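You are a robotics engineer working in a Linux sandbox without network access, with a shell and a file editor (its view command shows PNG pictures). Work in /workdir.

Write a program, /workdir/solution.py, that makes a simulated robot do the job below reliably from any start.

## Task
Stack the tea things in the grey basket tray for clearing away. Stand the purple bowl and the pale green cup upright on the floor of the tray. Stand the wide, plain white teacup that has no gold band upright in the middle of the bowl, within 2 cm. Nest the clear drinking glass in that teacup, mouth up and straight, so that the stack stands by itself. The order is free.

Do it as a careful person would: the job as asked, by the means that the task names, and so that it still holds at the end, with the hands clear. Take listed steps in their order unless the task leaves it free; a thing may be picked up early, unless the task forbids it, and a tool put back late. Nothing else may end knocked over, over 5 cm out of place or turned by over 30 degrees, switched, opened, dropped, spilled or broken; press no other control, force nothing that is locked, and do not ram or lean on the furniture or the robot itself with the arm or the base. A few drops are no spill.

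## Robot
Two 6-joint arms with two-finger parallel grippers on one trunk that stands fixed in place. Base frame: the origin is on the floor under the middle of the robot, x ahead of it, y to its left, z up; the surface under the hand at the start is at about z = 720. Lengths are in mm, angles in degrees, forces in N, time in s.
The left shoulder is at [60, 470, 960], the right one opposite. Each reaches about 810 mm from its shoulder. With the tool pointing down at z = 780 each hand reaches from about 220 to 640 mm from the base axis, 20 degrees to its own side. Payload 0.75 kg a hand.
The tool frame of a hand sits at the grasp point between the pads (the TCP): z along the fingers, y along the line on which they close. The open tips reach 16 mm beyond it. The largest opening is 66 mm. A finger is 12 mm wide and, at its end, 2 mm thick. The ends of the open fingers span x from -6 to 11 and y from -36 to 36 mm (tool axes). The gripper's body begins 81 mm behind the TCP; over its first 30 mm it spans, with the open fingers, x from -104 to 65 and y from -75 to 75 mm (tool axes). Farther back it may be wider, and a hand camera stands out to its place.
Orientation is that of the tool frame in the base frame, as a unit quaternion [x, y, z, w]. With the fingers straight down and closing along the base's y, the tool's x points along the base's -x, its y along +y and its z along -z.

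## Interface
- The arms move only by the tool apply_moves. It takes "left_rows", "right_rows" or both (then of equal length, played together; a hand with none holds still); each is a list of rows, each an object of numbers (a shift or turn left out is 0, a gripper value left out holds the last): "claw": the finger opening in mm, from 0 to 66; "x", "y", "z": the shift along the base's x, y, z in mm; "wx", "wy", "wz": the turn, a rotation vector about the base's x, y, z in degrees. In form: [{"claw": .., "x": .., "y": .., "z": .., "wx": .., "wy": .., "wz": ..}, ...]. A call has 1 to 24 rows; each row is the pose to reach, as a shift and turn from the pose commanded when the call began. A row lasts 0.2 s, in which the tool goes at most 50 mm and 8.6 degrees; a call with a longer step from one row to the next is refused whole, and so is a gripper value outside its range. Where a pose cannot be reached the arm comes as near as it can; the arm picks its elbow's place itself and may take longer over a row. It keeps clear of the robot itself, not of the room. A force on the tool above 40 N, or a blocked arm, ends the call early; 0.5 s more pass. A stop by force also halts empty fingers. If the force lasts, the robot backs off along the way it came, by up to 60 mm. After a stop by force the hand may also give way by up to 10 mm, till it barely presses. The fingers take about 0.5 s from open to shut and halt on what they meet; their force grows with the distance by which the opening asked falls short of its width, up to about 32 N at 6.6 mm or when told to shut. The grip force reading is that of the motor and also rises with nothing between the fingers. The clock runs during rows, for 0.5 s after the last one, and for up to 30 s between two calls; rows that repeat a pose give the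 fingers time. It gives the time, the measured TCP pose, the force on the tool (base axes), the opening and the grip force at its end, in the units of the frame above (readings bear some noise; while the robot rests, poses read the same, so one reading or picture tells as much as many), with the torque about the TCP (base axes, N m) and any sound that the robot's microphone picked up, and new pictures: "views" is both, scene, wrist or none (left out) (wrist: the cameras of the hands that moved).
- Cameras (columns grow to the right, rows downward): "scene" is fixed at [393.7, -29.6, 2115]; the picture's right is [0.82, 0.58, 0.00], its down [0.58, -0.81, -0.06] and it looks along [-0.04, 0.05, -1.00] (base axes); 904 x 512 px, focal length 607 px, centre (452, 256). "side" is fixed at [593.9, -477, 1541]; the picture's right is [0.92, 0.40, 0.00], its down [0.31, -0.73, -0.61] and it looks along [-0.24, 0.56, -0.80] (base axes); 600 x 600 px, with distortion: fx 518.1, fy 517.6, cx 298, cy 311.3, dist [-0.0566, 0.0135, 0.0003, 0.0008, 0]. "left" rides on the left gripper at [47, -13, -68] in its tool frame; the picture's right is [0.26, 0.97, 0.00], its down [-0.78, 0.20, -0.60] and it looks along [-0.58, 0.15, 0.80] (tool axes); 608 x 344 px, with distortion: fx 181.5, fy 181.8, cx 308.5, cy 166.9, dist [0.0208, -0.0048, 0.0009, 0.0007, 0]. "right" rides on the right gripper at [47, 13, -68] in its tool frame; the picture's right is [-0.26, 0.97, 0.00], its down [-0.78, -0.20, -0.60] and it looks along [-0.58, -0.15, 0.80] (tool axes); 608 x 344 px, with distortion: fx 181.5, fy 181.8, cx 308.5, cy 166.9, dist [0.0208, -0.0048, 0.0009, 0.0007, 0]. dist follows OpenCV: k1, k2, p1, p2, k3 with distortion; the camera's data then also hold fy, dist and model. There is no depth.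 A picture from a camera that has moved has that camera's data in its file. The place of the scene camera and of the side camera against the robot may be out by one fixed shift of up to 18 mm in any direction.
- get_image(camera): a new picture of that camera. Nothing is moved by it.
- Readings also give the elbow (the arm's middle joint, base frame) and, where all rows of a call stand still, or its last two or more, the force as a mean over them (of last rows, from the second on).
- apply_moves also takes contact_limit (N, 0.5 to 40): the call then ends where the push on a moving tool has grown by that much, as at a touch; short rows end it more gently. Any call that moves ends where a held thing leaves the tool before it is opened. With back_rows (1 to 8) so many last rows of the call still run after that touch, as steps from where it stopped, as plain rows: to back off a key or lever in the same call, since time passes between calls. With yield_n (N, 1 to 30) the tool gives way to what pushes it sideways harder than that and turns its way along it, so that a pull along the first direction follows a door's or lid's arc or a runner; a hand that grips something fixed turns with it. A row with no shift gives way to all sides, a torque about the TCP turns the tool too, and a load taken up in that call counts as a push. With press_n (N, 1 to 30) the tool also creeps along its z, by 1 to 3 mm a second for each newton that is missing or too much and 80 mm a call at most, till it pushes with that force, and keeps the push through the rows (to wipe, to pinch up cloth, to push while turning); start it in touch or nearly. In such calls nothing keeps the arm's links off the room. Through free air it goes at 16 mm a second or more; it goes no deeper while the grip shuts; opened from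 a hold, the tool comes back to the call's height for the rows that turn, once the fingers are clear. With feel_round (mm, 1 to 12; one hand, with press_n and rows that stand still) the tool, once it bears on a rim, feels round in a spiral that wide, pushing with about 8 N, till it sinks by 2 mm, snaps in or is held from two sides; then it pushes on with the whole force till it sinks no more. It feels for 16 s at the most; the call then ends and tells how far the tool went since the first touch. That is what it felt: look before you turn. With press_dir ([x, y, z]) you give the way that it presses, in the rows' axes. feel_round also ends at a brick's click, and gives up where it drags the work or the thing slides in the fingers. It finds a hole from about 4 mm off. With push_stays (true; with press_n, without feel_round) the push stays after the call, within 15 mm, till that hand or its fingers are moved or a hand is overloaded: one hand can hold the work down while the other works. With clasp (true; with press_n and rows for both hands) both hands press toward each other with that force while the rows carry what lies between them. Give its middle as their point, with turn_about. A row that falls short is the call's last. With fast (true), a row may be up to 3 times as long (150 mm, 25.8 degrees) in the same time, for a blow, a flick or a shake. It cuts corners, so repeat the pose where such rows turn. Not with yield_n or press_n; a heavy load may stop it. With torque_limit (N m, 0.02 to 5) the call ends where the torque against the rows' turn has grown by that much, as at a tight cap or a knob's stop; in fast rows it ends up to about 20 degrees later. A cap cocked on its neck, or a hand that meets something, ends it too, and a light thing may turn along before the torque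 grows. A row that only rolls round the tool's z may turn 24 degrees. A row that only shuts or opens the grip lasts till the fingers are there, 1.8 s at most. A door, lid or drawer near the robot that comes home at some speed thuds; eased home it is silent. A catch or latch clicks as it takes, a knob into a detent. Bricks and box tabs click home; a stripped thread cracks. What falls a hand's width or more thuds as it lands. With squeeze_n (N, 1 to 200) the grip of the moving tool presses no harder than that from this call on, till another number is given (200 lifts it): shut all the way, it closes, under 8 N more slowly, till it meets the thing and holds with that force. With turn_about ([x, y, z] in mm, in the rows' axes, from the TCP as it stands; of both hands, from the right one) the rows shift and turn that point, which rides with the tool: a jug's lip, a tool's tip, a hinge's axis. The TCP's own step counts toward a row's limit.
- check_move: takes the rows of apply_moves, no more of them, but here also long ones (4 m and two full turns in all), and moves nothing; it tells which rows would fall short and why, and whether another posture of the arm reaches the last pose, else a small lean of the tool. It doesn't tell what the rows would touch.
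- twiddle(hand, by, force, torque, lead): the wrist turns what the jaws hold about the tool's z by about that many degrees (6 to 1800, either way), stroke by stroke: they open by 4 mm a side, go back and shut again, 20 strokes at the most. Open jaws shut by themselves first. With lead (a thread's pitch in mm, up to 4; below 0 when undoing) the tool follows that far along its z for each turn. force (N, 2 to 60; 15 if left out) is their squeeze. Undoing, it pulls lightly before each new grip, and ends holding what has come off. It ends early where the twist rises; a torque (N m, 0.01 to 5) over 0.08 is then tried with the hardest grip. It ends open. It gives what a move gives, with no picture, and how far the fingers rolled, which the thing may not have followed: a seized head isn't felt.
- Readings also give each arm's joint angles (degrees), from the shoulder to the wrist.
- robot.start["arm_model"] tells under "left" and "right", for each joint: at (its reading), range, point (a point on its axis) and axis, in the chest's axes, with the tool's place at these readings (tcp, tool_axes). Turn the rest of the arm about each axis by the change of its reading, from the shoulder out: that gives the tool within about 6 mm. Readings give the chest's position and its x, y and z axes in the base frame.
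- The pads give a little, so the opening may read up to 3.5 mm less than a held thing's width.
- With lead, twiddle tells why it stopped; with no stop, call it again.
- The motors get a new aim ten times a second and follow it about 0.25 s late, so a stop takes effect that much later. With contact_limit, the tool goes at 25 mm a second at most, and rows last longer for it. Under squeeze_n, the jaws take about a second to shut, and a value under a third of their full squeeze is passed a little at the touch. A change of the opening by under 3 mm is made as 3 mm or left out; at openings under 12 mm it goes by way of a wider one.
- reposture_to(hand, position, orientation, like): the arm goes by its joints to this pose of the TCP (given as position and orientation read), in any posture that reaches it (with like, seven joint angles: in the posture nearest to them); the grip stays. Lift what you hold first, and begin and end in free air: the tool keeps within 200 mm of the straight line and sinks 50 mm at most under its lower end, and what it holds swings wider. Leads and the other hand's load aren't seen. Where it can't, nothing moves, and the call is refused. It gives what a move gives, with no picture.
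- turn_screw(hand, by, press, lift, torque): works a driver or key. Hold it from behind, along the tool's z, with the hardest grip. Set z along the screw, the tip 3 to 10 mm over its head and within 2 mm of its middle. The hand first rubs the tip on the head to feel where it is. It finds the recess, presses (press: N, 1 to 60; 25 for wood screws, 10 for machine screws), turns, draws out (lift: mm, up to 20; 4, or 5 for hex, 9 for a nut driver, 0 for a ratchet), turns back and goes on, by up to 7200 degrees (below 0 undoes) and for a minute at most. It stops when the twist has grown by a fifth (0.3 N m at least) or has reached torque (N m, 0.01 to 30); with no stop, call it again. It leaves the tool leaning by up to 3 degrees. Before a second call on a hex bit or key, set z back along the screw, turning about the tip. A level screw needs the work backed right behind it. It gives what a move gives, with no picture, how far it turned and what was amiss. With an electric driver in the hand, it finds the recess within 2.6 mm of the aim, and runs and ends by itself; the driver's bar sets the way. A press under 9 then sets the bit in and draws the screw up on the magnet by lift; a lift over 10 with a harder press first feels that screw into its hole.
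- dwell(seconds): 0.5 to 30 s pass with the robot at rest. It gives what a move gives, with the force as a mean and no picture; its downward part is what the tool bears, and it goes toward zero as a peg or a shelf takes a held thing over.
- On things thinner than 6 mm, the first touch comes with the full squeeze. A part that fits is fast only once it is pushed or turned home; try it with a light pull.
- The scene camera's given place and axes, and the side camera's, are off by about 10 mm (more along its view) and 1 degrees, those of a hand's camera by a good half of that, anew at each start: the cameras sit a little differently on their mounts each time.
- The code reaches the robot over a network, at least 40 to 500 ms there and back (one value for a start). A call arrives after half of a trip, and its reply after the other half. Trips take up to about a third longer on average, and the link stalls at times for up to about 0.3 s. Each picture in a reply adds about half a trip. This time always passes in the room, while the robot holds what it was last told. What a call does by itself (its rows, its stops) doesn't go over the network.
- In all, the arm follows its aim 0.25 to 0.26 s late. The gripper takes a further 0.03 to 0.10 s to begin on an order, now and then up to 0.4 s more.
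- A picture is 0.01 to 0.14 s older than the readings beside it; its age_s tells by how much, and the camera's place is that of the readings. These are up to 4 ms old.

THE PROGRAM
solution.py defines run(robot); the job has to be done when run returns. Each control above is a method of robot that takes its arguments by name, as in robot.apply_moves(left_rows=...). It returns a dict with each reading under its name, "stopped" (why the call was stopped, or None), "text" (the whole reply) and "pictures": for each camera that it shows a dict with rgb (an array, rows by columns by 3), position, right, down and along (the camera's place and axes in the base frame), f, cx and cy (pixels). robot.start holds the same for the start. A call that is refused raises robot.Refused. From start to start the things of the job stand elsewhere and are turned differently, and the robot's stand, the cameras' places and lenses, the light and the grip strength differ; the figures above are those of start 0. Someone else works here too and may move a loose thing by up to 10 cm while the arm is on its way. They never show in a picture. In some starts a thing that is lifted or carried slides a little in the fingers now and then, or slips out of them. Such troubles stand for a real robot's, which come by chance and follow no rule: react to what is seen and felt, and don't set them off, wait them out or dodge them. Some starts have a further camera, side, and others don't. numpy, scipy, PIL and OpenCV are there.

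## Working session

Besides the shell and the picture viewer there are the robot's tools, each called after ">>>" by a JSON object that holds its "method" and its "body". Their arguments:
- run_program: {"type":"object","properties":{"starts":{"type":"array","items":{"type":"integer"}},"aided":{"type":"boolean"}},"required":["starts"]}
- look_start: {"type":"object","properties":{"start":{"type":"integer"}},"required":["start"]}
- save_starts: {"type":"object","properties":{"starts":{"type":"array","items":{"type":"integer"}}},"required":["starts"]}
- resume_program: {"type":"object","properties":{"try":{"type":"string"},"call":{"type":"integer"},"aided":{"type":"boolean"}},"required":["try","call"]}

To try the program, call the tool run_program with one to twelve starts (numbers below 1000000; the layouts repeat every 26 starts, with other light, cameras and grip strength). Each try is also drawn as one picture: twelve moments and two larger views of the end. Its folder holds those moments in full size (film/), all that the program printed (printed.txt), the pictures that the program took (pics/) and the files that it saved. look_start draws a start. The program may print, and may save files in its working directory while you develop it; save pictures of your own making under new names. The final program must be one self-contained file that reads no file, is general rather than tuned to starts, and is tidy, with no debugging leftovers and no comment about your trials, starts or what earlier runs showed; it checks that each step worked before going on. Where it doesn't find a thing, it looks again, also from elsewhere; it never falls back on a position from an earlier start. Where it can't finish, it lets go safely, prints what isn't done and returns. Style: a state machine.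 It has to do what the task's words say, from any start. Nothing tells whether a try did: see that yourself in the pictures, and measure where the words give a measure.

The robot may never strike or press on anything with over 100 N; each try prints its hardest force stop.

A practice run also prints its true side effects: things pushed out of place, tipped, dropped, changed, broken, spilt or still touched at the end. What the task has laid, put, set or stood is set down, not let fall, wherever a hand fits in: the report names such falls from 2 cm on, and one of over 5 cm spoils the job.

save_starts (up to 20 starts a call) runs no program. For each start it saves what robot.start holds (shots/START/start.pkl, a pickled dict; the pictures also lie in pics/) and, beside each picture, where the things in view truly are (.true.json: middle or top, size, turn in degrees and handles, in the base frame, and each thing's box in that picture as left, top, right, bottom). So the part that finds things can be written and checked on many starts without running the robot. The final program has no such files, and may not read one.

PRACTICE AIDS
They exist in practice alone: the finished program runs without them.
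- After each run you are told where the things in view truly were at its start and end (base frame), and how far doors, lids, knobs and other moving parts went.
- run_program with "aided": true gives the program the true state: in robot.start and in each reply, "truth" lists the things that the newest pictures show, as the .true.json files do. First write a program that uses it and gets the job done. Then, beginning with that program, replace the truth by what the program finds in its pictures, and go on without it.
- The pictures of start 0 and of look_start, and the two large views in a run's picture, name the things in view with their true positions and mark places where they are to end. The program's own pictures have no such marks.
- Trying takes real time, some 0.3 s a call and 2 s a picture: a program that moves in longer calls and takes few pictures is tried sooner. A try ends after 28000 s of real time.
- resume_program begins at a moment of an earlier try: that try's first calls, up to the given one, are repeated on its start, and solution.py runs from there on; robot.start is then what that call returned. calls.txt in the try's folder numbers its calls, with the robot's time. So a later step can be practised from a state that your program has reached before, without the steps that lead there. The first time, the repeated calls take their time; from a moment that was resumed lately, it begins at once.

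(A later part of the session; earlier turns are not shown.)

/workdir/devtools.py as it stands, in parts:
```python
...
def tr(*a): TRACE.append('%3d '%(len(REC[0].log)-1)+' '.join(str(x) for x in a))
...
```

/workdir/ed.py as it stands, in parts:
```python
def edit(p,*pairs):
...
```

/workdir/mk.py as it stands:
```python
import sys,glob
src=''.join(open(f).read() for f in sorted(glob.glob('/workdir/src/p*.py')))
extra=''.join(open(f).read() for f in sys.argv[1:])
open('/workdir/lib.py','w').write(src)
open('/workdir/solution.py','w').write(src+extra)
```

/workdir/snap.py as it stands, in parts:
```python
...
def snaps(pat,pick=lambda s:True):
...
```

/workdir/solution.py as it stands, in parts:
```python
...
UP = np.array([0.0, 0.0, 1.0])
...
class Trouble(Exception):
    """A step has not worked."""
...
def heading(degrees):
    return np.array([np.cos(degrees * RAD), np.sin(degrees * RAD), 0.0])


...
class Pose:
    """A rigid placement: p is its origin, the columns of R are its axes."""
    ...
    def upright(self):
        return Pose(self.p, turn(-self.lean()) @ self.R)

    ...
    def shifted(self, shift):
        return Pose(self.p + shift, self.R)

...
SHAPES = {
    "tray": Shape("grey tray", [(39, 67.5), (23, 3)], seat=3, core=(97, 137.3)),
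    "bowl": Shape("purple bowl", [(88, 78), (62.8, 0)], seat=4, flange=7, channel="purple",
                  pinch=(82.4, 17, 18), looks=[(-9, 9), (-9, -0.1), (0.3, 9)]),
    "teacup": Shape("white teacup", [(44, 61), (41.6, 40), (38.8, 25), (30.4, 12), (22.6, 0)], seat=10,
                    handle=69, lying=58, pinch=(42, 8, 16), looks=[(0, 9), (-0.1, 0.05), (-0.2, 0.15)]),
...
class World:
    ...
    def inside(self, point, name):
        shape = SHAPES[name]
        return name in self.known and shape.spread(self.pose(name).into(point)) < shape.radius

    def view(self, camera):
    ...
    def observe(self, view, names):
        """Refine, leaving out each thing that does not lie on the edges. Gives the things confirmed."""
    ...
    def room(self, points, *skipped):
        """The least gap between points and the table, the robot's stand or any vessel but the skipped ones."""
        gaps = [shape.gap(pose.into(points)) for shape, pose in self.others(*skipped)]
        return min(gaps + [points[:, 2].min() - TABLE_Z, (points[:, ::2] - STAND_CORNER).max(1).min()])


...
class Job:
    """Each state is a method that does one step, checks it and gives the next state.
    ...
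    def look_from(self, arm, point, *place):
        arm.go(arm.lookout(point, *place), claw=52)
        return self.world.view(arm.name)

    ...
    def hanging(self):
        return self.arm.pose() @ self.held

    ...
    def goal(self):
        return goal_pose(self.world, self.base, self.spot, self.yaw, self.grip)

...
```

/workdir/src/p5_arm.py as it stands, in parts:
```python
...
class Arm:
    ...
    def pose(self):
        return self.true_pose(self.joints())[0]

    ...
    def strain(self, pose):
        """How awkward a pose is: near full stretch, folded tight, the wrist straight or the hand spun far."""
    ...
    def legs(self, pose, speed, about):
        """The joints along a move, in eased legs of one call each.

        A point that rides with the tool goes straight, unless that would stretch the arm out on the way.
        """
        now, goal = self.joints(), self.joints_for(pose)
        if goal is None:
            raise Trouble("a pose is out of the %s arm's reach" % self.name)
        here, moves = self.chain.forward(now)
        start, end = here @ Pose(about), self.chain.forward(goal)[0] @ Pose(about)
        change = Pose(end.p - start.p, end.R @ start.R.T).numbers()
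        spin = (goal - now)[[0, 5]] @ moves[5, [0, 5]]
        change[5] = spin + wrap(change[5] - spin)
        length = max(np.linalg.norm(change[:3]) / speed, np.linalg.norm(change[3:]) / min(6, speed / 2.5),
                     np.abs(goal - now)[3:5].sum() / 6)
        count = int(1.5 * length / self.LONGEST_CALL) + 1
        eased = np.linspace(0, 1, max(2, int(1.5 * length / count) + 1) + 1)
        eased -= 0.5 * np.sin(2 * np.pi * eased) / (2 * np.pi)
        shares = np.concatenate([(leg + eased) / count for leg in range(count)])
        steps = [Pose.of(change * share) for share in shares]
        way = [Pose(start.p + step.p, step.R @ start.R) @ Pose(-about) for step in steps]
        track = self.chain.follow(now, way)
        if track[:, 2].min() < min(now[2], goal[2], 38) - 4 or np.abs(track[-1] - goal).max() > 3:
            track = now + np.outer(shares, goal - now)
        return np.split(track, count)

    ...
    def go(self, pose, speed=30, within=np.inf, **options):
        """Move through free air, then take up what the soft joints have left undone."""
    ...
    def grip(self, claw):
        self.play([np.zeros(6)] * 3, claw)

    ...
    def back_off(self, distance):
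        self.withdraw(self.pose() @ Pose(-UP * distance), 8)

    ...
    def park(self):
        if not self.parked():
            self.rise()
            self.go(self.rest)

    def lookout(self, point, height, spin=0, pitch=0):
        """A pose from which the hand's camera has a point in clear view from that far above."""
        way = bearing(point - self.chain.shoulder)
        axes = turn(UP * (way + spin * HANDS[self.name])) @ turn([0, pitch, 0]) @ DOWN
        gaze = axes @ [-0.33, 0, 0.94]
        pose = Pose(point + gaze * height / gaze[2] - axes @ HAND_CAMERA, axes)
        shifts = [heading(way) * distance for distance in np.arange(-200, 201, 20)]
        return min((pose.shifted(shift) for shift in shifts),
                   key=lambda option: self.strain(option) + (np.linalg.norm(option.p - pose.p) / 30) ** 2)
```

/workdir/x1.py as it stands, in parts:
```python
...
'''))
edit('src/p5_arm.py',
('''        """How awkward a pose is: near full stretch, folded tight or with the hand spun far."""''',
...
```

```bash
cd /workdir; cat src/p3_vision.py; cat stage_t.py; cat g3.py; cat snap.py; cat ed.py
```

```text
# ------------------------------------------------------------------ vision

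class Belief:
    """One Gaussian over named blocks of unknowns: mounts, joint offsets and the things' poses."""

    def __init__(self):
        self.mean, self.cov, self.slot = np.zeros(0), np.zeros((0, 0)), {}

    def __getitem__(self, name):
        return self.mean[self.slot[name]]

    def set(self, name, mean, sigma):
        if name not in self.slot:
            self.slot[name] = slice(len(self.mean), len(self.mean) + len(sigma))
            self.mean = np.pad(self.mean, (0, len(sigma)))
            self.cov = np.pad(self.cov, (0, len(sigma)))
        slot = self.slot[name]
        self.mean[slot] = mean
        self.cov[slot, :] = self.cov[:, slot] = 0
        self.loosen(name, sigma)

    def loosen(self, name, sigma):
        """Add doubt: one sigma for each unknown, or a matrix whose columns are independent errors."""
        root = np.diag(sigma) if np.ndim(sigma) == 1 else sigma
        self.cov[self.slot[name], self.slot[name]] += root @ root.T

    def save(self):
        return self.mean.copy(), self.cov.copy()

    def restore(self, saved):
        self.mean, self.cov = saved[0].copy(), saved[1].copy()


class View:
    """One picture and the camera that took it."""

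    def __init__(self, name, picture):
        self.name = name
        rgb = picture["rgb"].astype(np.float32)
        self.size = np.array(rgb.shape[1::-1])
        self.focal = np.array([picture["f"], picture.get("fy", picture["f"])])
        self.centre = np.array([picture["cx"], picture["cy"]])
        self.dist = np.array(picture.get("dist", np.zeros(5)), float)
        axes = np.array([picture["right"], picture["down"], picture["along"]], float).T
        self.given = self.pose = Pose(picture["position"], squared(axes))
        self.hidden = np.zeros(rgb.shape[:2], np.uint8)
        self.rgb = cv2.GaussianBlur(rgb, (0, 0), 0.7)
        light, purple = self.rgb.mean(2), self.rgb[..., 2] - self.rgb[..., 1]
        self.channels = {"light": self.rgb[..., 1], "purple": purple + 0.15 * light, "dark": -light,
                         "clear": 100 * np.log(light + 20)}

    def place(self, belief):
        """Put the camera where the belief has it; gives its shift and turn for each unknown."""
        error = belief[self.name]
        self.pose = Pose(self.given.p + error[:3], turn(error[3:]) @ self.given.R)
        jacobian = np.zeros((6, len(belief.mean)))
        jacobian[:, belief.slot[self.name]] = np.eye(6)
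        return jacobian

    def project(self, points):
        local = self.pose.into(points)
        flat = local[..., :2] / np.maximum(local[..., 2:], 1e-3)
        x, y = flat[..., 0], flat[..., 1]
        k1, k2, p1, p2, _ = self.dist
        r2 = np.minimum(x * x + y * y, 5.0)
        gain = 1 + k1 * r2 + k2 * r2 * r2
        bent = np.stack([x * gain + 2 * p1 * x * y + p2 * (r2 + 2 * x * x),
                         y * gain + 2 * p2 * x * y + p1 * (r2 + 2 * y * y)], -1)
        return np.clip(bent * self.focal + self.centre, -9000, 9000)

    def shows(self, pixels):
        inside = ((pixels > 3) & (pixels < self.size - 4)).all(-1)
        index = np.where(inside[..., None], pixels + 0.5, 0).astype(int)
        return inside & (self.hidden[index[..., 1], index[..., 0]] == 0)

    def sample(self, image, pixels):
        return map_coordinates(image, [pixels[..., 1], pixels[..., 0]], order=1, mode="nearest")

    def scale(self, point):
        """Pixels for each mm at a point."""
        return self.focal[0] / np.linalg.norm(point - self.pose.p)

    def overlooks(self, points):
        """Which points the camera looks down on steeply enough to make out a rim."""
        rays = self.pose.p - points
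        return np.linalg.norm(rays[..., :2], axis=-1) < 1.45 * rays[..., 2]

    def colours(self, points):
        """The logarithms of the colours at those of the points that are in view, darkest first."""
        pixels = self.project(points)
        columns, rows = (pixels[self.shows(pixels)] + 0.5).astype(int).T
        colours = np.log(self.rgb[rows, columns] + 5)
        return colours[np.argsort(colours.sum(1))]


class HandView(View):
    """A picture from a hand's camera, whose place follows from the arm's joints."""

    def __init__(self, arm, picture):
        super().__init__(arm.name, picture)
        self.arm, self.joints, self.opening = arm, arm.joints(), arm.opening()
        self.mount = arm.chain.forward(self.joints)[0].inverse() @ self.given

    def place(self, belief):
        self.tool, moves = self.arm.true_pose(self.joints)
        error = belief[self.name + " mount"]
        self.pose = self.tool @ Pose(self.mount.p + error[:3], turn(error[3:]) @ self.mount.R)
        lever = lever_arm(self.pose.p - self.tool.p)
        jacobian = np.zeros((6, len(belief.mean)))
        jacobian[:, belief.slot[self.name + " joints"]] = lever @ moves
        jacobian[:, belief.slot[self.name + " play"]] = lever
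        jacobian[:, belief.slot[self.name + " mount"]] = np.kron(np.eye(2), self.tool.R)
        return jacobian

    def finger_points(self, points, side):
        return self.tool.out(on_finger(points, self.opening, side))

    def hide_fingers(self, margin):
        self.hidden[:] = 0
        for side in (-1, 1):
            for part in FINGER:
                pixels = self.project(self.finger_points(hull_points(part), side)).astype(np.int32)
                cv2.fillConvexPoly(self.hidden, cv2.convexHull(pixels), 1)
        self.hidden = cv2.dilate(self.hidden, np.ones((2 * margin + 1,) * 2, np.uint8))


def lever_arm(offset):
    """What a body's shift and turn at one point come to at a point that lies offset from it."""
    lever = np.eye(6)
    lever[:3, 3:] = np.cross(np.eye(3), offset).T * RAD
    return lever


class Edges:
    """Points on a model's outline as one camera should see them, with their outward normals."""

    SPACING = 4.0

    def __init__(self, view, channel, starts, ends, keep=None, reach=np.inf):
        self.view, self.channel, self.reach = view, channel, reach
        counts = np.maximum(1, np.linalg.norm(ends - starts, axis=1).astype(int))
        segment = np.repeat(np.arange(len(counts)), counts)
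        share = np.concatenate([(np.arange(n) + 0.5) / n for n in counts])
        along = (ends - starts)[segment]
        points = starts[segment] + along * share[:, None]
        pixels = view.project(points)
        strides = np.minimum(np.linalg.norm(np.diff(pixels, axis=0), axis=1), self.SPACING)
        chosen = np.r_[True, np.diff(np.r_[0, np.cumsum(strides)] // self.SPACING) > 0]
        chosen &= view.shows(pixels)
        if keep is not None and chosen.any():
            chosen[chosen] = keep(points[chosen])
        self.points, self.pixels = points[chosen], pixels[chosen]
        self.tangents = unit(view.project(self.points + 0.2 * unit(along[chosen])) - self.pixels)
        self.normals = np.c_[-self.tangents[:, 1], self.tangents[:, 0]]
        self.slopes = np.stack([view.project(self.points + 0.1 * step) - self.pixels
                                for step in np.eye(3)], -1) * 10

    def flow(self, centre):
        """Each point's way in the picture for a shift of the model and a turn about a centre."""
        turning = np.cross((self.points - centre)[:, None], self.slopes) * RAD
        return np.concatenate([self.slopes, turning], -1)

    def find(self, reach):
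        """For each point the best falling edge along its normal: offset in pixels and strength.

        In the clear channel an edge may fall or rise.
        """
        reach = min(reach, self.reach)
        steps = np.arange(-reach - 1.5, reach + 1.6, 0.5)
        pixels = self.pixels[:, None] + self.normals[:, None] * steps[:, None]
        image = self.view.channels[self.channel]
        values = sum(self.view.sample(image, pixels + self.tangents[:, None] * aside)
                     for aside in (-1.5, 0, 1.5)) / 3
        fall, steps = (values[:, :-4] - values[:, 4:]) / 2, steps[3:-3]
        if self.channel == "clear":
            fall = np.abs(fall)
        before, here, after = fall[:, :-2], fall[:, 1:-1], fall[:, 2:]
        peaks = np.where((here >= before) & (here > after), here, 0)
        best = np.argmax(np.sqrt(np.maximum(peaks, 0)) * np.exp(-0.6 * (steps / reach) ** 2), 1)
        rows = np.arange(len(best))
        before, here, after = before[rows, best], here[rows, best], after[rows, best]
        finer = 0.25 * (after - before) / np.maximum(2 * here - before - after, 1e-3)
        return steps[best] + np.clip(finer, -0.5, 0.5), peaks[rows, best]


def blocked(eye, points, shape, pose, margin=2.5):
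    """Which of the points the wall of another vessel hides from the eye."""
    eye, points = pose.into(eye), pose.into(points)
    low = np.clip(points[:, 2], 0, None)
    heights = between(np.full(len(points), shape.height + margin), low, 6)
    rays = eye + (points - eye) * ((heights - eye[2]) / (points[:, 2] - eye[2]))[..., None]
    gaps = shape.spread(rays) - shape.radius_at(heights)
    return (low < shape.height + margin) & (gaps.min(0) < margin) & (gaps.max(0) > -margin)


def outline(view, channel, shape, pose, others):
    """The silhouette of a vessel, without what other vessels hide and without its handle.

    A clear vessel shows both edges of its rim all round as well; they are sought close by, to tell them apart.
    """
    points = pose.out(shape.points)
    depth = np.maximum(view.pose.p[2] - points[:, 2:], 1.0)
    plan = 1000 * (points[:, :2] - view.pose.p[:2]) / depth
    first = cv2.convexHull(plan.astype(np.float32), returnPoints=False)[:, 0]
    second = np.roll(first, -1)
    wanted = np.ones(len(first), bool)
    if shape.flange:
        wanted = first // shape.STEPS == second // shape.STEPS
    rims = []
    if shape.clear:
        wanted = np.maximum(first, second) >= shape.STEPS
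        rims = [pose.out(shape.ring(shape.radius - wall, shape.height)) for wall in (0, 2.5)]
    starts = np.vstack([points[first[wanted]]] + rims)
    ends = np.vstack([points[second[wanted]]] + [np.roll(rim, -1, 0) for rim in rims])

    def keep(candidates):
        seen = np.ones(len(candidates), bool)
        for other in others:
            seen &= ~blocked(view.pose.p, candidates, *other)
        if shape.handle:
            gaps = cdist(view.project(candidates), view.project(pose.out(shape.handle_points))).min(1)
            seen &= gaps > 6 * view.scale(pose.p)
        return seen

    return Edges(view, channel, starts, ends, keep, 3 if shape.clear else np.inf)


class Sighting:
    """What one fit made of one model: its points in view, and the share that lie on an edge."""

    def __init__(self, edges):
        offsets, strengths = edges.find(3)
        self.count = len(offsets)
        self.support = np.mean((np.abs(offsets) < 1.3) & (strengths > 3)) if self.count else 0.0

    def good(self, support):
        return self.count >= 12 and self.support >= support


def fit(belief, models, noise=1.5):
    """Move the belief till the models lie on the picture's edges; gives a Sighting for each.

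    models() gives, for the belief as it stands, a dict of (edges, flow), flow being each point's way
    in the picture for each unknown.
    """
    prior, information = belief.mean.copy(), np.linalg.inv(belief.cov)
    search(belief, models, prior, information)
    for reach in (7, 5, 3, 2, 2):
        normal, pull = information.copy(), information @ (prior - belief.mean)
        for edges, flow in models().values():
            offsets, strengths = edges.find(reach)
            rows = np.einsum("nk,nkj->nj", edges.normals, flow)
            weights = np.clip(strengths / 6 - 0.3, 0, 1) / (1 + (offsets / (0.3 * reach)) ** 2) / noise ** 2
            normal += rows.T @ (rows * weights[:, None])
            pull += rows.T @ (weights * offsets)
        belief.mean += np.linalg.solve(normal, pull)
    cov = np.linalg.inv(normal)
    belief.cov = (cov + cov.T) / 2
    return {name: Sighting(edges) for name, (edges, _) in models().items()}


def search(belief, models, prior, information):
    """Draw guesses from the belief, ever closer round the best one, to land near the right edges."""
    random = np.random.default_rng(0)
    root = np.linalg.cholesky(belief.cov)
    scale = 1.2
    while True:
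        parts = [(edges, flow[::3] @ root) for edges, flow in models().values() if len(flow)]
        if not parts:
            return
        doubt = scale * max(np.median(np.linalg.norm(flow, axis=(1, 2))) for _, flow in parts)
        if doubt < 1.8:
            return
        flows = np.vstack([flow.reshape(-1, len(prior)) for _, flow in parts])
        _, sizes, ways = np.linalg.svd(flows, full_matrices=False)
        ways = ways[sizes > 1e-2 * sizes[0]]
        draws = scale * random.standard_normal((1500, len(ways))) @ ways
        draws[0] = 0
        off = belief.mean - prior + draws @ root.T
        score = -0.5 * np.einsum("ki,ki->k", off @ information, off)
        blur = float(np.clip(doubt / 5, 1.2, 5))
        for edges, flow in parts:
            pixels = edges.pixels[::3] + np.einsum("nij,kj->kni", flow, draws, optimize=True)
            score += edge_evidence(edges.view, edges.channel, pixels, edges.normals[::3], blur).sum(1)
        belief.mean += root @ draws[np.argmax(score)]
        scale *= 0.55


def edge_evidence(view, channel, pixels, normals, blur):
    """From -1 to 1, how much the picture has an edge across each normal within about blur pixels."""
    image = view.channels[channel]
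    if channel != "clear":
        smooth, step = cv2.GaussianBlur(image, (0, 0), blur), normals * blur
        return np.clip((view.sample(smooth, pixels - step) - view.sample(smooth, pixels + step)) / 25, -0.3, 1)
    down, right = np.gradient(image)
    doubled = (right + 1j * down) ** 2 / (right ** 2 + down ** 2 + 16)
    wanted = (normals[:, 0] + 1j * normals[:, 1]) ** 2
    return 1.5 * sum(view.sample(cv2.GaussianBlur(part(doubled), (0, 0), 0.7 * blur), pixels) * part(wanted)
                     for part in (np.real, np.imag))


# ---- practice only: stage a fallen thing by letting go of it
import glob as _glob
_plan={}
#PLAN
def _start_of(robot):
    key=tuple(np.round(robot.start['left_position'],0))
    return _KEYS.get(key)
_done=[False]
def _drop(job,when):
    case=_plan.get(_start_of(job.robot))
    if not case or _done[0] or case[0]!=job.name or case[1]!=when: return
    _done[0]=True; name,_,height,tilt,way=case[:5]
    h=job.hanging().upright()
    if when=='lift': h=h.at_height(TABLE_Z+height); job.bring(h,14)
    if len(case)>5: h=h.shifted(np.array(case[5],float)); job.bring(h,14)
    tool=h@job.held.inverse(); spoke=unit((h.p-tool.p)*[1,1,0]); axis=turn(UP*way)@np.cross(UP,spoke)
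    if tilt:
        o=[Pose(tool.p,turn(sg*axis*tilt)@tool.R) for sg in ((1,-1) if abs(way)==90 else (1,))]
        job.arm.go(min(o,key=job.arm.strain),14)
    job.world.put(name,job.hanging())
    job.arm.grip(50); job.arm.back_off(25); job.arm.grip(0); tr('STAGED',case,REC[0].t(name))
    raise Trouble('staged drop')
_lift,_carry=Job.lift,Job.carry
def lift(s):
    r=_lift(s); _drop(s,'lift'); return r
def carry(s):
    r=_carry(s); _drop(s,'carry'); return r
Job.lift,Job.carry=lift,carry
from snap import *
import time
for run,name,lo,hi in (('019_start29','glass',152,159),('019_start26','teacup',124,133),('018_start26','teacup',108,115),('015_start60','teacup',0,0)):
    if not hi: continue
    views=[]
    for s,w,v in snaps(run,lambda s:lo<=s['i']<=hi): views.append(v)
    for v in views: v.place(w.belief)
    w.last_held[name]=w.pose(name).p; w.known.discard(name)
    for vs in (views,[v for v in views if v.name!='side']):
        t=time.process_time()
        for g in w.guesses(name,vs):
            sup,p=w.try_guess(name,g,vs); print('   ',g.numbers(),'%.2f'%sup,p.numbers())
        print(run,len(vs),s['truth'][name]['centre'],'%.0fs'%(time.process_time()-t))
    if w.locate(name,views):
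        w.homes.setdefault(name,np.array([320,-240,720.]))
        try: arm,g=plan_taking(w,name,None,w.homes[name]); print(arm.name,g.p,(w.pose(name)@g).R[:,2])
        except Trouble as e: print(e)
# retake from the tray
for run,name in (('019_start30','teacup'),('019_start31','cup'),('019_start33','glass'),('019_start34','bowl')):
    for s,w,v in snaps(run,lambda s:s['state']=='choose'):
        if name in w.known and in_place(w,name):
            t=time.process_time()
            try: arm,g=plan_taking(w,name,BASES[name],spot_for(w,name,BASES[name])); print(name,arm.name,g.p,(w.pose(name)@g).R[:,2],'room',w.room((w.pose(name)@g).out(hand_points(claw_to_take(w,name))),name),'%.0fs'%(time.process_time()-t))
            except Trouble as e: print(e)
            break
import pickle,glob,numpy as np,cv2
import lib as S
from lib import *
from mont import mont
np.set_printoptions(precision=1,suppress=True,linewidth=200,formatter={'float':lambda x:'%5.1f'%x})
class R:
    def __init__(s,log): s.log=log; s.start=log[0][2]
    def get_image(s,camera): return s.log[s.i][2]
def snaps(pat,pick=lambda s:True):
    for d in sorted(glob.glob('/workdir/runs/%s*'%pat)):
        log=pickle.load(open(d+'/log.pkl','rb')); r=R(log); w=World(r)
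        for s in pickle.load(open(d+'/snaps.pkl','rb')):
            if not pick(s): continue
            for k,sl in s['slot'].items(): assert w.belief.slot[k]==sl,k
            w.belief.restore((s['mean'],s['cov'])); w.known=set(s['known']); w.grey=dict(s['grey']); w.homes=dict(s.get('homes',{})); r.i=s['i']; w.last_held=dict(s.get('last_held',{}))
            w.reply=[l[2] for l in log[:s['i']+1] if isinstance(l[2],dict) and 'left_joint angles' in l[2]][-1]
            s['run']=d.split('/')[-1]; s['rgb']=log[s['i']][2]['pictures'][s['camera']]['rgb']
            for k in ('held','grip'):
                if s[k] is not None: s[k]=Pose(*s[k])
            yield s,w,w.view(s['camera'])
def truepose(s,k):
    o=s['truth'][k]; return Pose(np.r_[o['centre'][:2],o['foot_top_z'][0]]-{'teacup':12.5,'cup':14.5}.get(k,0)*heading(o['yaw']),turn(UP*o['yaw']))
def draw(s,sets,sc=2,crop=None):
    im=((s['rgb'][...,::-1]/255.)**.7*255).astype(np.uint8); im=cv2.resize(im,None,fx=sc,fy=sc,interpolation=cv2.INTER_CUBIC)
    for px,c in sets:
        for u,v in px: cv2.circle(im,(int((u+.5)*sc),int((v+.5)*sc)),1,c,-1)
    if crop is not None:
        u,v,w,h=crop; im=cv2.getRectSubPix(im,(int(w*sc),int(h*sc)),(float(u*sc),float(v*sc)))
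    return im
def edit(p,*pairs):
    s=open(p).read()
    for a,b in pairs:
        if isinstance(a,tuple):
            i=s.index(a[0]); j=s.index(a[1],i) if a[1] else len(s); s=s[:i]+b+s[j:]
        else:
            assert s.count(a)==1,(p,a,s.count(a)); s=s.replace(a,b)
    open(p,'w').write(s)
```

```bash
cd /workdir; grep -l "STAGE\|staged" runs/*/trace.txt | head -40; python3 - <<'E'
import pickle,numpy as np
L=pickle.load(open('/workdir/runs/025_start45/log.pkl','rb'))
m=L[0][2]['arm_model']['right']; print(m['range']); print(m['point']); print(m['axis']); print(m['tcp'], m['at'])
E
```

```text
runs/018_start26/trace.txt
runs/018_start27/trace.txt
runs/018_start28/trace.txt
runs/018_start29/trace.txt
runs/018_start31/trace.txt
runs/019_start26/trace.txt
runs/019_start28/trace.txt
runs/019_start29/trace.txt
runs/019_start30/trace.txt
runs/019_start31/trace.txt
runs/019_start32/trace.txt
runs/019_start33/trace.txt
runs/019_start34/trace.txt
[[-175.0, 175.0], [-104.0, 70.0], [0.0, 0.0], [2.0, 178.0], [-175.0, 175.0], [-105.0, 126.0], [-175.0, 175.0]]
[[60.0, -470.0, -48.1], [60.0, -470.0, 0.0], [60.0, -470.0, 0.0], [150.9, -297.1, 235.3], [242.7, -122.2, 266.9], [288.6, -34.8, 282.6], [287.9, -36.1, 177.9]]
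[[0.0, 0.0, 1.0], [-0.8853, 0.4651, 0.0], [0.0, 0.0, 0.0], [-0.8853, 0.4651, 0.0], [0.4593, 0.8742, 0.1576], [-0.8853, 0.465, 0.0003], [-0.007, -0.0126, -0.9999]]
[287.3, -37.3, 82.9] [62.29, 28.47, 0.0, 52.46, 0.02, 99.9, 62.21]
```

```bash
cd /workdir; grep -h STAGED runs/01[89]_start*/trace.txt | cut -c1-150; for r in 018_start28 018_start29 019_start28 019_start29 019_start31 019_start33; do echo $r; cat runs/$r/printed.txt | cut -c1-120; done; python3 - <<'E'
import pickle,numpy as np
for r,k in (('019_start29','glass'),('018_start29','glass'),('019_start28','cup'),('018_start28','cup')):
    try: S=pickle.load(open('/workdir/runs/%s/snaps.pkl'%r,'rb')); print(r,S[-1]['truth'].get(k))
    except Exception as e: print(r,e)
E
```

```text
106 STAGED ('teacup', 'lift', 70, 30, 0) TRUE [465.8 148.2 675. ] tilt 58 yaw -55.0
104 STAGED ('teacup', 'lift', 70, 45, 60) TRUE [470.5 196.8 720. ] tilt 0 yaw -33.0
 73 STAGED ('cup', 'lift', 70, 45, 0) TRUE [ 442.2 -165.5  719. ] tilt 1 yaw -87.0
146 STAGED ('glass', 'lift', 70, 35, 0) TRUE [ 373. -251.  720.] tilt 0 yaw -88.0
 42 STAGED ('bowl', 'lift', 70, 30, 0) TRUE [336. 363. 703.] tilt 22 yaw 132.0
122 STAGED ('teacup', 'lift', 70, 30, 0) TRUE [511.1 215.4 675. ] tilt 58 yaw -114.0
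 87 STAGED ('cup', 'lift', 55, 70, 90) TRUE [ 482.8 -193.8  720. ] tilt 0 yaw -101.0
150 STAGED ('glass', 'lift', 40, 60, 90) TRUE [ 303. -205.  707.] tilt 84 yaw -109.0
112 STAGED ('teacup', 'carry', 0, 0, 0) TRUE [351.7 -51.1 727. ] tilt 0 yaw -141.0
 77 STAGED ('cup', 'carry', 0, 0, 0) TRUE [515.4 -80.  723. ] tilt 0 yaw 20.0
103 STAGED ('teacup', 'lift', 60, 55, -90) TRUE [539.6 194.6 720. ] tilt 0 yaw -122.0
140 STAGED ('glass', 'carry', 0, 0, 0) TRUE [394. -30. 738.] tilt 1 yaw 18.0
 46 STAGED ('bowl', 'carry', 0, 0, 0) TRUE [333.  29. 723.] tilt 0 yaw -174.0
018_start28
lift: staged drop
approach: the white teacup is not where it was
take: the drinking glass is not where it was
018_start29
approach: the pale green cup is not where it was
lift: staged drop
019_start28
approach: the purple bowl is not where it was
lift: staged drop
019_start29
approach: the purple bowl is not where it was
lift: staged drop
approach: no grip on the drinking glass will do
approach: the drinking glass is not where it was
approach: the drinking glass is not where it was
approach: a pose is out of the right arm's reach
approach: no grip on the drinking glass will do
approach: no grip on the drinking glass will do
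Not done: the drinking glass does not stand in the white teacup.
019_start31
carry: staged drop
019_start33
carry: staged drop
019_start29 {'name': 'drinking glass', 'centre': [303.0, -205.0, 751.0], 'size': [72.0, 70.0, 108.0], 'yaw': -109.0, 'tilt': 84, 'foot_top_z': [707.0, 794.0]}
018_start29 {'name': 'drinking glass', 'centre': [319.0, -1.0, 793.0], 'size': [72.0, 70.0, 108.0], 'yaw': -54.0, 'tilt': 1, 'foot_top_z': [738.0, 847.0]}
019_start28 {'name': 'gold-banded cup', 'centre': [525.0, -61.0, 758.0], 'size': [95.0, 66.0, 70.0], 'yaw': -11.0, 'tilt': 0, 'foot_top_z': [723.0, 793.0], 'handles': [[565.0, -68.0, 766.0]]}
018_start28 {'name': 'gold-banded cup', 'centre': [524.0, -55.0, 758.0], 'size': [95.0, 66.0, 70.0], 'yaw': -11.0, 'tilt': 0, 'foot_top_z': [723.0, 793.0], 'handles': [[563.0, -63.0, 766.0]]}
```

```bash
cd /workdir; awk '/STAGED/{f=1} f' runs/019_start29/trace.txt | cut -c1-190 | head -90
```

```text
150 STAGED ('glass', 'lift', 40, 60, 90) TRUE [ 303. -205.  707.] tilt 84 yaw -109.0
150 == recover glass cpu 27
151   move right [ 259.7 -214.5  881. ] v 8 err [ 0.4 -0.   0.1  0.  -0.2  0.1] F [ 4.  10.7 -9.8] w 0.0 elb 145 j6 142 
151 == retrace glass cpu 27
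152   move right [ 403.4 -224.2  922.2] v 30 err [-0.2 -0.4  0.1 -0.   0.   0. ] F [-15.7  -8.6  -2.8] w 51.8 elb 85 j6 37 
153   fit#112 right tray 29/0.07 bowl 34/0.94 teacup 0/0.00 cup 45/0.98
153   fit#113 right bowl 34/1.00 teacup 0/0.00 cup 45/0.98
155   move right [ 385.6 -296.3  936.4] v 30 err [-1.4 -0.4  1.5 -0.   0.1 -0.3] F [14.6  7.5 -0.3] w 51.8 elb 109 j6 -58 
156   fit#114 right tray 58/0.93 bowl 22/0.86 teacup 11/0.91 cup 24/0.88
156 == choose glass cpu 27
157   move right [ 270. -450. 1040.] v 30 err [-0.1 -0.2  1.3  0.  -0.3  0.5] F [ 2.3  1.6 -7.6] w 51.8 elb 121 j6 4 
158   fit#115 scene tray 182/0.99 bowl 84/1.00 teacup 40/1.00 cup 33/1.00
159   fit#116 side tray 195/0.93 bowl 77/1.00 teacup 42/0.88 cup 43/0.86
159   fit#117 right glass 0/0.00 glass 42/0.31 glass 75/0.73 glass 92/0.13
159   guess glass [340.    7.5 737.9   0.    0.    0. ] -> 0.30 [338.    4.9 740.4   0.1   3.1   0. ]
159   fit#118 right glass 7/0.00 glass 62/0.24 glass 0/0.00 glass 0/0.00
159   guess glass [ 610.  -437.5  720.     0.     0.     0. ] -> 0.20 [ 611.8 -438.   720.5    1.4    3.9    0. ]
159   fit#119 right glass 0/0.00 glass 44/0.05 glass 75/0.29 glass 94/0.52
159   guess glass [515.  -85.  722.7   0.    0.    0. ] -> 0.29 [514.1 -83.6 720.4  -1.8   1.7  -0. ]
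159   fit#120 right glass 94/0.18 glass 56/0.38 glass 70/0.44 glass 70/0.43
159   guess glass [ 394.6 -135.5  743.1  -41.    41.    -0. ] -> 0.24 [ 401.5 -135.7  744.7  -40.3   36.4    0. ]
159   fit#121 right glass 21/0.67 glass 26/0.15 glass 54/0.11 glass 70/0.51
159   guess glass [526.8 -99.1 748.2 -22.3 -83.1   0. ] -> 0.23 [527.1 -96.6 754.6 -31.3 -87.5   0. ]
159   fit#122 right glass 19/0.21 glass 17/0.41 glass 66/0.23 glass 72/0.33
159   guess glass [ 437.  -143.1  748.2  -83.1   22.3   -0. ] -> 0.18 [ 437.2 -146.2  747.6  -79.6   23.2    0. ]
159   fit#123 right glass 78/0.04 glass 54/0.52 glass 66/0.45 glass 47/0.55
159   guess glass [ 410.1 -154.8  743.1  -50.2   29.     0. ] -> 0.28 [ 416.2 -155.7  739.3  -56.6   26.3   -0. ]
159   fit#124 right glass 86/0.12 glass 22/0.50 glass 47/0.43 glass 43/0.47
159   guess glass [ 440.9 -129.2  748.2  -60.8  -60.8    0. ] -> -2.25 [ 434.7 -128.7  746.2  -62.6  -65.4   -0. ]
159  locate glass 4 False [ 396.9 -223.2  803.9   12.   -58.8   -0.2] TRUE [ 303. -205.  707.] tilt 84 yaw -109.0
159 == seek glass cpu 32
160   move left [ 400.4  259.8 1002.2] v 30 err [-0.7  0.3 -4.7  0.6  0.7 -0.2] F [-15.8  10.7  -5.3] w 52.3 elb 77 j6 -1 
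161   fit#125 left tray 74/0.93 bowl 45/1.00 teacup 25/0.96 cup 0/0.00
162   move left [ 270.  450. 1040.] v 30 err [-0.2 -1.2 -0.4 -0.   0.2 -0.3] F [11.1 -2.5  6.4] w 52.3 elb 121 j6 4 
162   fit#126 left glass 55/0.27
162   guess glass [220.  167.5 720.    0.    0.    0. ] -> 0.26 [219.9 166.7 720.1   1.9  -0.7   0. ]
162   fit#127 left glass 36/0.31
162   guess glass [180.   12.5 720.    0.    0.    0. ] -> 0.28 [180.9  11.5 720.1   1.8  -0.1  -0. ]
162   fit#128 left glass 48/0.08
162   guess glass [230. 215. 720.   0.   0.   0.] -> 0.08 [230.3 215.2 719.9  -0.8   1.   -0. ]
162   guess glass [ 258.9 -315.6  743.1   58.     0.     0. ] -> -0.10 [ 258.9 -315.6  743.1   58.     0.     0. ]
162   guess glass [ 247.1 -317.1  743.1   56.    15.    -0. ] -> -0.10 [ 247.1 -317.1  743.1   56.    15.    -0. ]
162   guess glass [ 236.1 -321.7  743.1   50.2   29.    -0. ] -> -0.10 [ 236.1 -321.7  743.1   50.2   29.     0. ]
162   guess glass [ 226.6 -329.   743.1   41.    41.     0. ] -> -0.10 [ 226.6 -329.   743.1   41.    41.    -0. ]
162   guess glass [ 219.4 -338.4  743.1   29.    50.2   -0. ] -> -0.10 [ 219.4 -338.4  743.1   29.    50.2    0. ]
162  locate glass 1 False [ 396.9 -223.2  803.9   12.   -58.8   -0.2] TRUE [ 303. -205.  707.] tilt 84 yaw -109.0
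163   move right [ 400.4 -259.8 1002.2] v 30 err [-1.2  0.  -5.4 -0.4  0.5  0.1] F [-15.3 -10.6  -6.1] w 51.8 elb 78 j6 -1 
164   fit#129 right tray 76/0.92 bowl 52/1.00 teacup 35/0.89 cup 0/0.00
165   move right [ 270. -450. 1040.] v 30 err [ 1.2  0.3  1.6 -0.  -0.2  0.1] F [11.6  2.2  4. ] w 51.8 elb 120 j6 4 
165   fit#130 right glass 28/0.50
165   guess glass [ 655. -480.  720.    0.    0.    0.] -> 0.45 [ 655.2 -480.2  720.1   -0.2   -0.1   -0. ]
165   fit#131 right glass 97/0.35
165   guess glass [ 385. -320.  720.    0.    0.    0.] -> 0.21 [ 384.9 -320.1  719.5    1.8    0.9   -0. ]
165   fit#132 right glass 36/0.69
165   guess glass [ 447.3 -115.2  743.1    0.    58.    -0. ] -> 0.54 [ 448.3 -109.9  745.2    3.7   60.3    0. ]
165   fit#133 right glass 45/0.60
165   guess glass [545.8 -51.7 743.1  50.2 -29.   -0. ] -> 0.19 [544.5 -51.3 742.9  47.1 -28.5  -0. ]
165   fit#134 right glass 39/0.56
165   guess glass [ 448.8 -127.1  743.1  -15.    56.    -0. ] -> 0.29 [ 447.8 -122.2  743.5   -8.3   59.2   -0. ]
165   fit#135 right glass 109/0.46
165   guess glass [258.9 -31.5 748.2  86.    0.    0. ] -> 0.33 [257.6 -32.8 749.   97.4  -3.6  -0. ]
165   fit#136 right glass 43/0.58
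165   guess glass [536.8 -57.4 748.2  83.1 -22.3  -0. ] -> 0.08 [538.3 -48.5 751.1  58.  -25.7  -0. ]
165  locate glass 1 True [ 448.3 -109.9  745.2    3.7   60.3    0. ] TRUE [ 303. -205.  707.] tilt 84 yaw -109.0
165 == approach glass cpu 34
165 !! TROUBLE approach no grip on the drinking glass will do
165 == recover glass cpu 35
165 == choose glass cpu 35
166   fit#137 scene tray 169/0.99 bowl 84/1.00 teacup 40/1.00 cup 24/1.00 glass 98/0.45
167   fit#138 side tray 177/0.93 bowl 77/1.00 teacup 41/0.93 cup 34/0.82 glass 93/0.38
167   fit#139 side tray 177/0.93 bowl 77/1.00 teacup 41/0.93 cup 33/0.82
167 == approach glass cpu 35
169   move right [498.9 -95.2 927.3] v 30 err [ 0.2 -1.3 -1.5 -0.2  0.2  0.1] F [-22.5 -12.4  -1. ] w 29.8 elb 56 j6 -27 
170   fit#140 right tray 85/0.93 bowl 22/1.00 teacup 0/0.00 cup 24/1.00 glass 177/0.35
170   fit#141 right tray 83/0.93 bowl 22/1.00 teacup 0/0.00 cup 24/1.00
170 !! TROUBLE approach the drinking glass is not where it was
170 == recover glass cpu 36
171   move right [ 508.9 -123.   961.3] v 8 err [ 1.8  0.   1.4  0.   0.  -0.2] F [ 1.8  1.8 -7.5] w 29.8 elb 52 j6 -26 
171 == retrace glass cpu 36
172   move right [ 438.2 -127.8  922.2] v 30 err [-1.5  1.6 -0.9  0.1  0.   0.2] F [-21.9 -17.   -3.9] w 51.8 elb 52 j6 40 
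173   fit#142 right tray 99/1.00 bowl 55/1.00 teacup 18/0.83 cup 37/0.97
175   move right [ 443.4 -187.9  936.4] v 30 err [-0.8  0.5  1.7 -0.   0.2  0.2] F [17.8 11.9  1.2] w 51.8 elb 81 j6 -55 
176   fit#143 right tray 137/0.86 bowl 23/0.96 teacup 0/0.00 cup 38/1.00
176 == choose glass cpu 37
178   move right [ 270. -450. 1040.] v 30 err [-0.8  0.3 -1.1  0.2  0.3 -0.1] F [11.3  2.4  3.6] w 51.8 elb 121 j6 5 
179   fit#144 scene tray 182/0.99 bowl 84/1.00 teacup 40/1.00 cup 33/1.00
180   fit#145 side tray 195/0.93 bowl 77/1.00 teacup 41/0.93 cup 43/0.84
180   fit#146 right glass 0/0.00 glass 90/0.37 glass 0/0.00 glass 17/0.12
180   guess glass [ 610. -310.  720.    0.    0.    0.] -> 0.29 [ 610.6 -309.8  720.3   -2.1   -5.4   -0. ]
180   fit#147 right glass 35/0.09 glass 0/0.00 glass 31/0.61 glass 86/0.19
```

```bash
cd /workdir; cp -r src old/src_024; python3 - <<'E'
from ed import edit
edit('src/p5_arm.py',
 ("min(now[2], goal[2], 38) - 4","min(now[2], goal[2], 50) - 3"),
 ("key=lambda option: self.strain(option) + (np.linalg.norm(option.p - pose.p) / 30) ** 2)","key=lambda option: self.strain(option) + (np.linalg.norm(option.p - pose.p) / 55) ** 2)"))
E
cat > topple.py <<'E'


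# ---- practice only: push the glass over, so that the recovery can be worked on
_done=[False]; _lift=Job.lift; EXTRA=globals().get('EXTRA',False)
def lift(s):
    if s.name!='glass' or _done[0]: return _lift(s)
    _done[0]=True; w,arm=s.world,s.arm
    rng=np.random.default_rng(int(abs(np.sum(s.robot.start['left_position'])*10)))
    g=s.hanging().upright(); tool=arm.pose()
    arm.grip(30); arm.back_off(60); arm.grip(0)
    for _ in range(50):
        way=rng.uniform(0,360); d=heading(way)
        ends=np.array([g.p+d*k+UP*35 for k in (60,100,140)])
        if w.room(ends,'glass')>=19.9 and not any(w.inside(e+d*25,'tray') for e in ends) and ends[-1,0]>215: break
    p=Pose(g.p-d*52+UP*(95+16),tool.R)
    arm.go(p.shifted(UP*50),14); arm.go(p,10); arm.go(p.shifted(d*72),10); arm.go(p.shifted(d*72+UP*40),10)
    arm.go(tool.shifted(UP*60),14)
    tr('STAGED way %.0f'%way,g.p,REC[0].truth.get('glass'))
    if EXTRA:
        c=g.p+d*80; w.known.discard('glass'); s.held=None; w.last_held['glass']=g.p+UP*60
        for place in s.CLOSE_LOOKOUTS: w.observe(s.look_from(arm,g.p,*place),SHAPES)
        for h,spin,pitch in ((220,0,0),(220,60,0),(220,-60,0),(170,30,20),(170,-30,0)):
            try: w.observe(s.look_from(arm,c,h,spin,pitch),SHAPES)
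            except Trouble as e: tr(e)
        arm.park()
        for cam in w.fixed: w.observe(w.view(cam),SHAPES)
        return None
    raise Trouble('staged fall')
Job.lift=lift
E
echo "EXTRA=True" > extra.py; python3 mk.py devtools.py extra.py topple.py; python3 -c "import ast;ast.parse(open('solution.py').read())"
```

```text
(no output)
```

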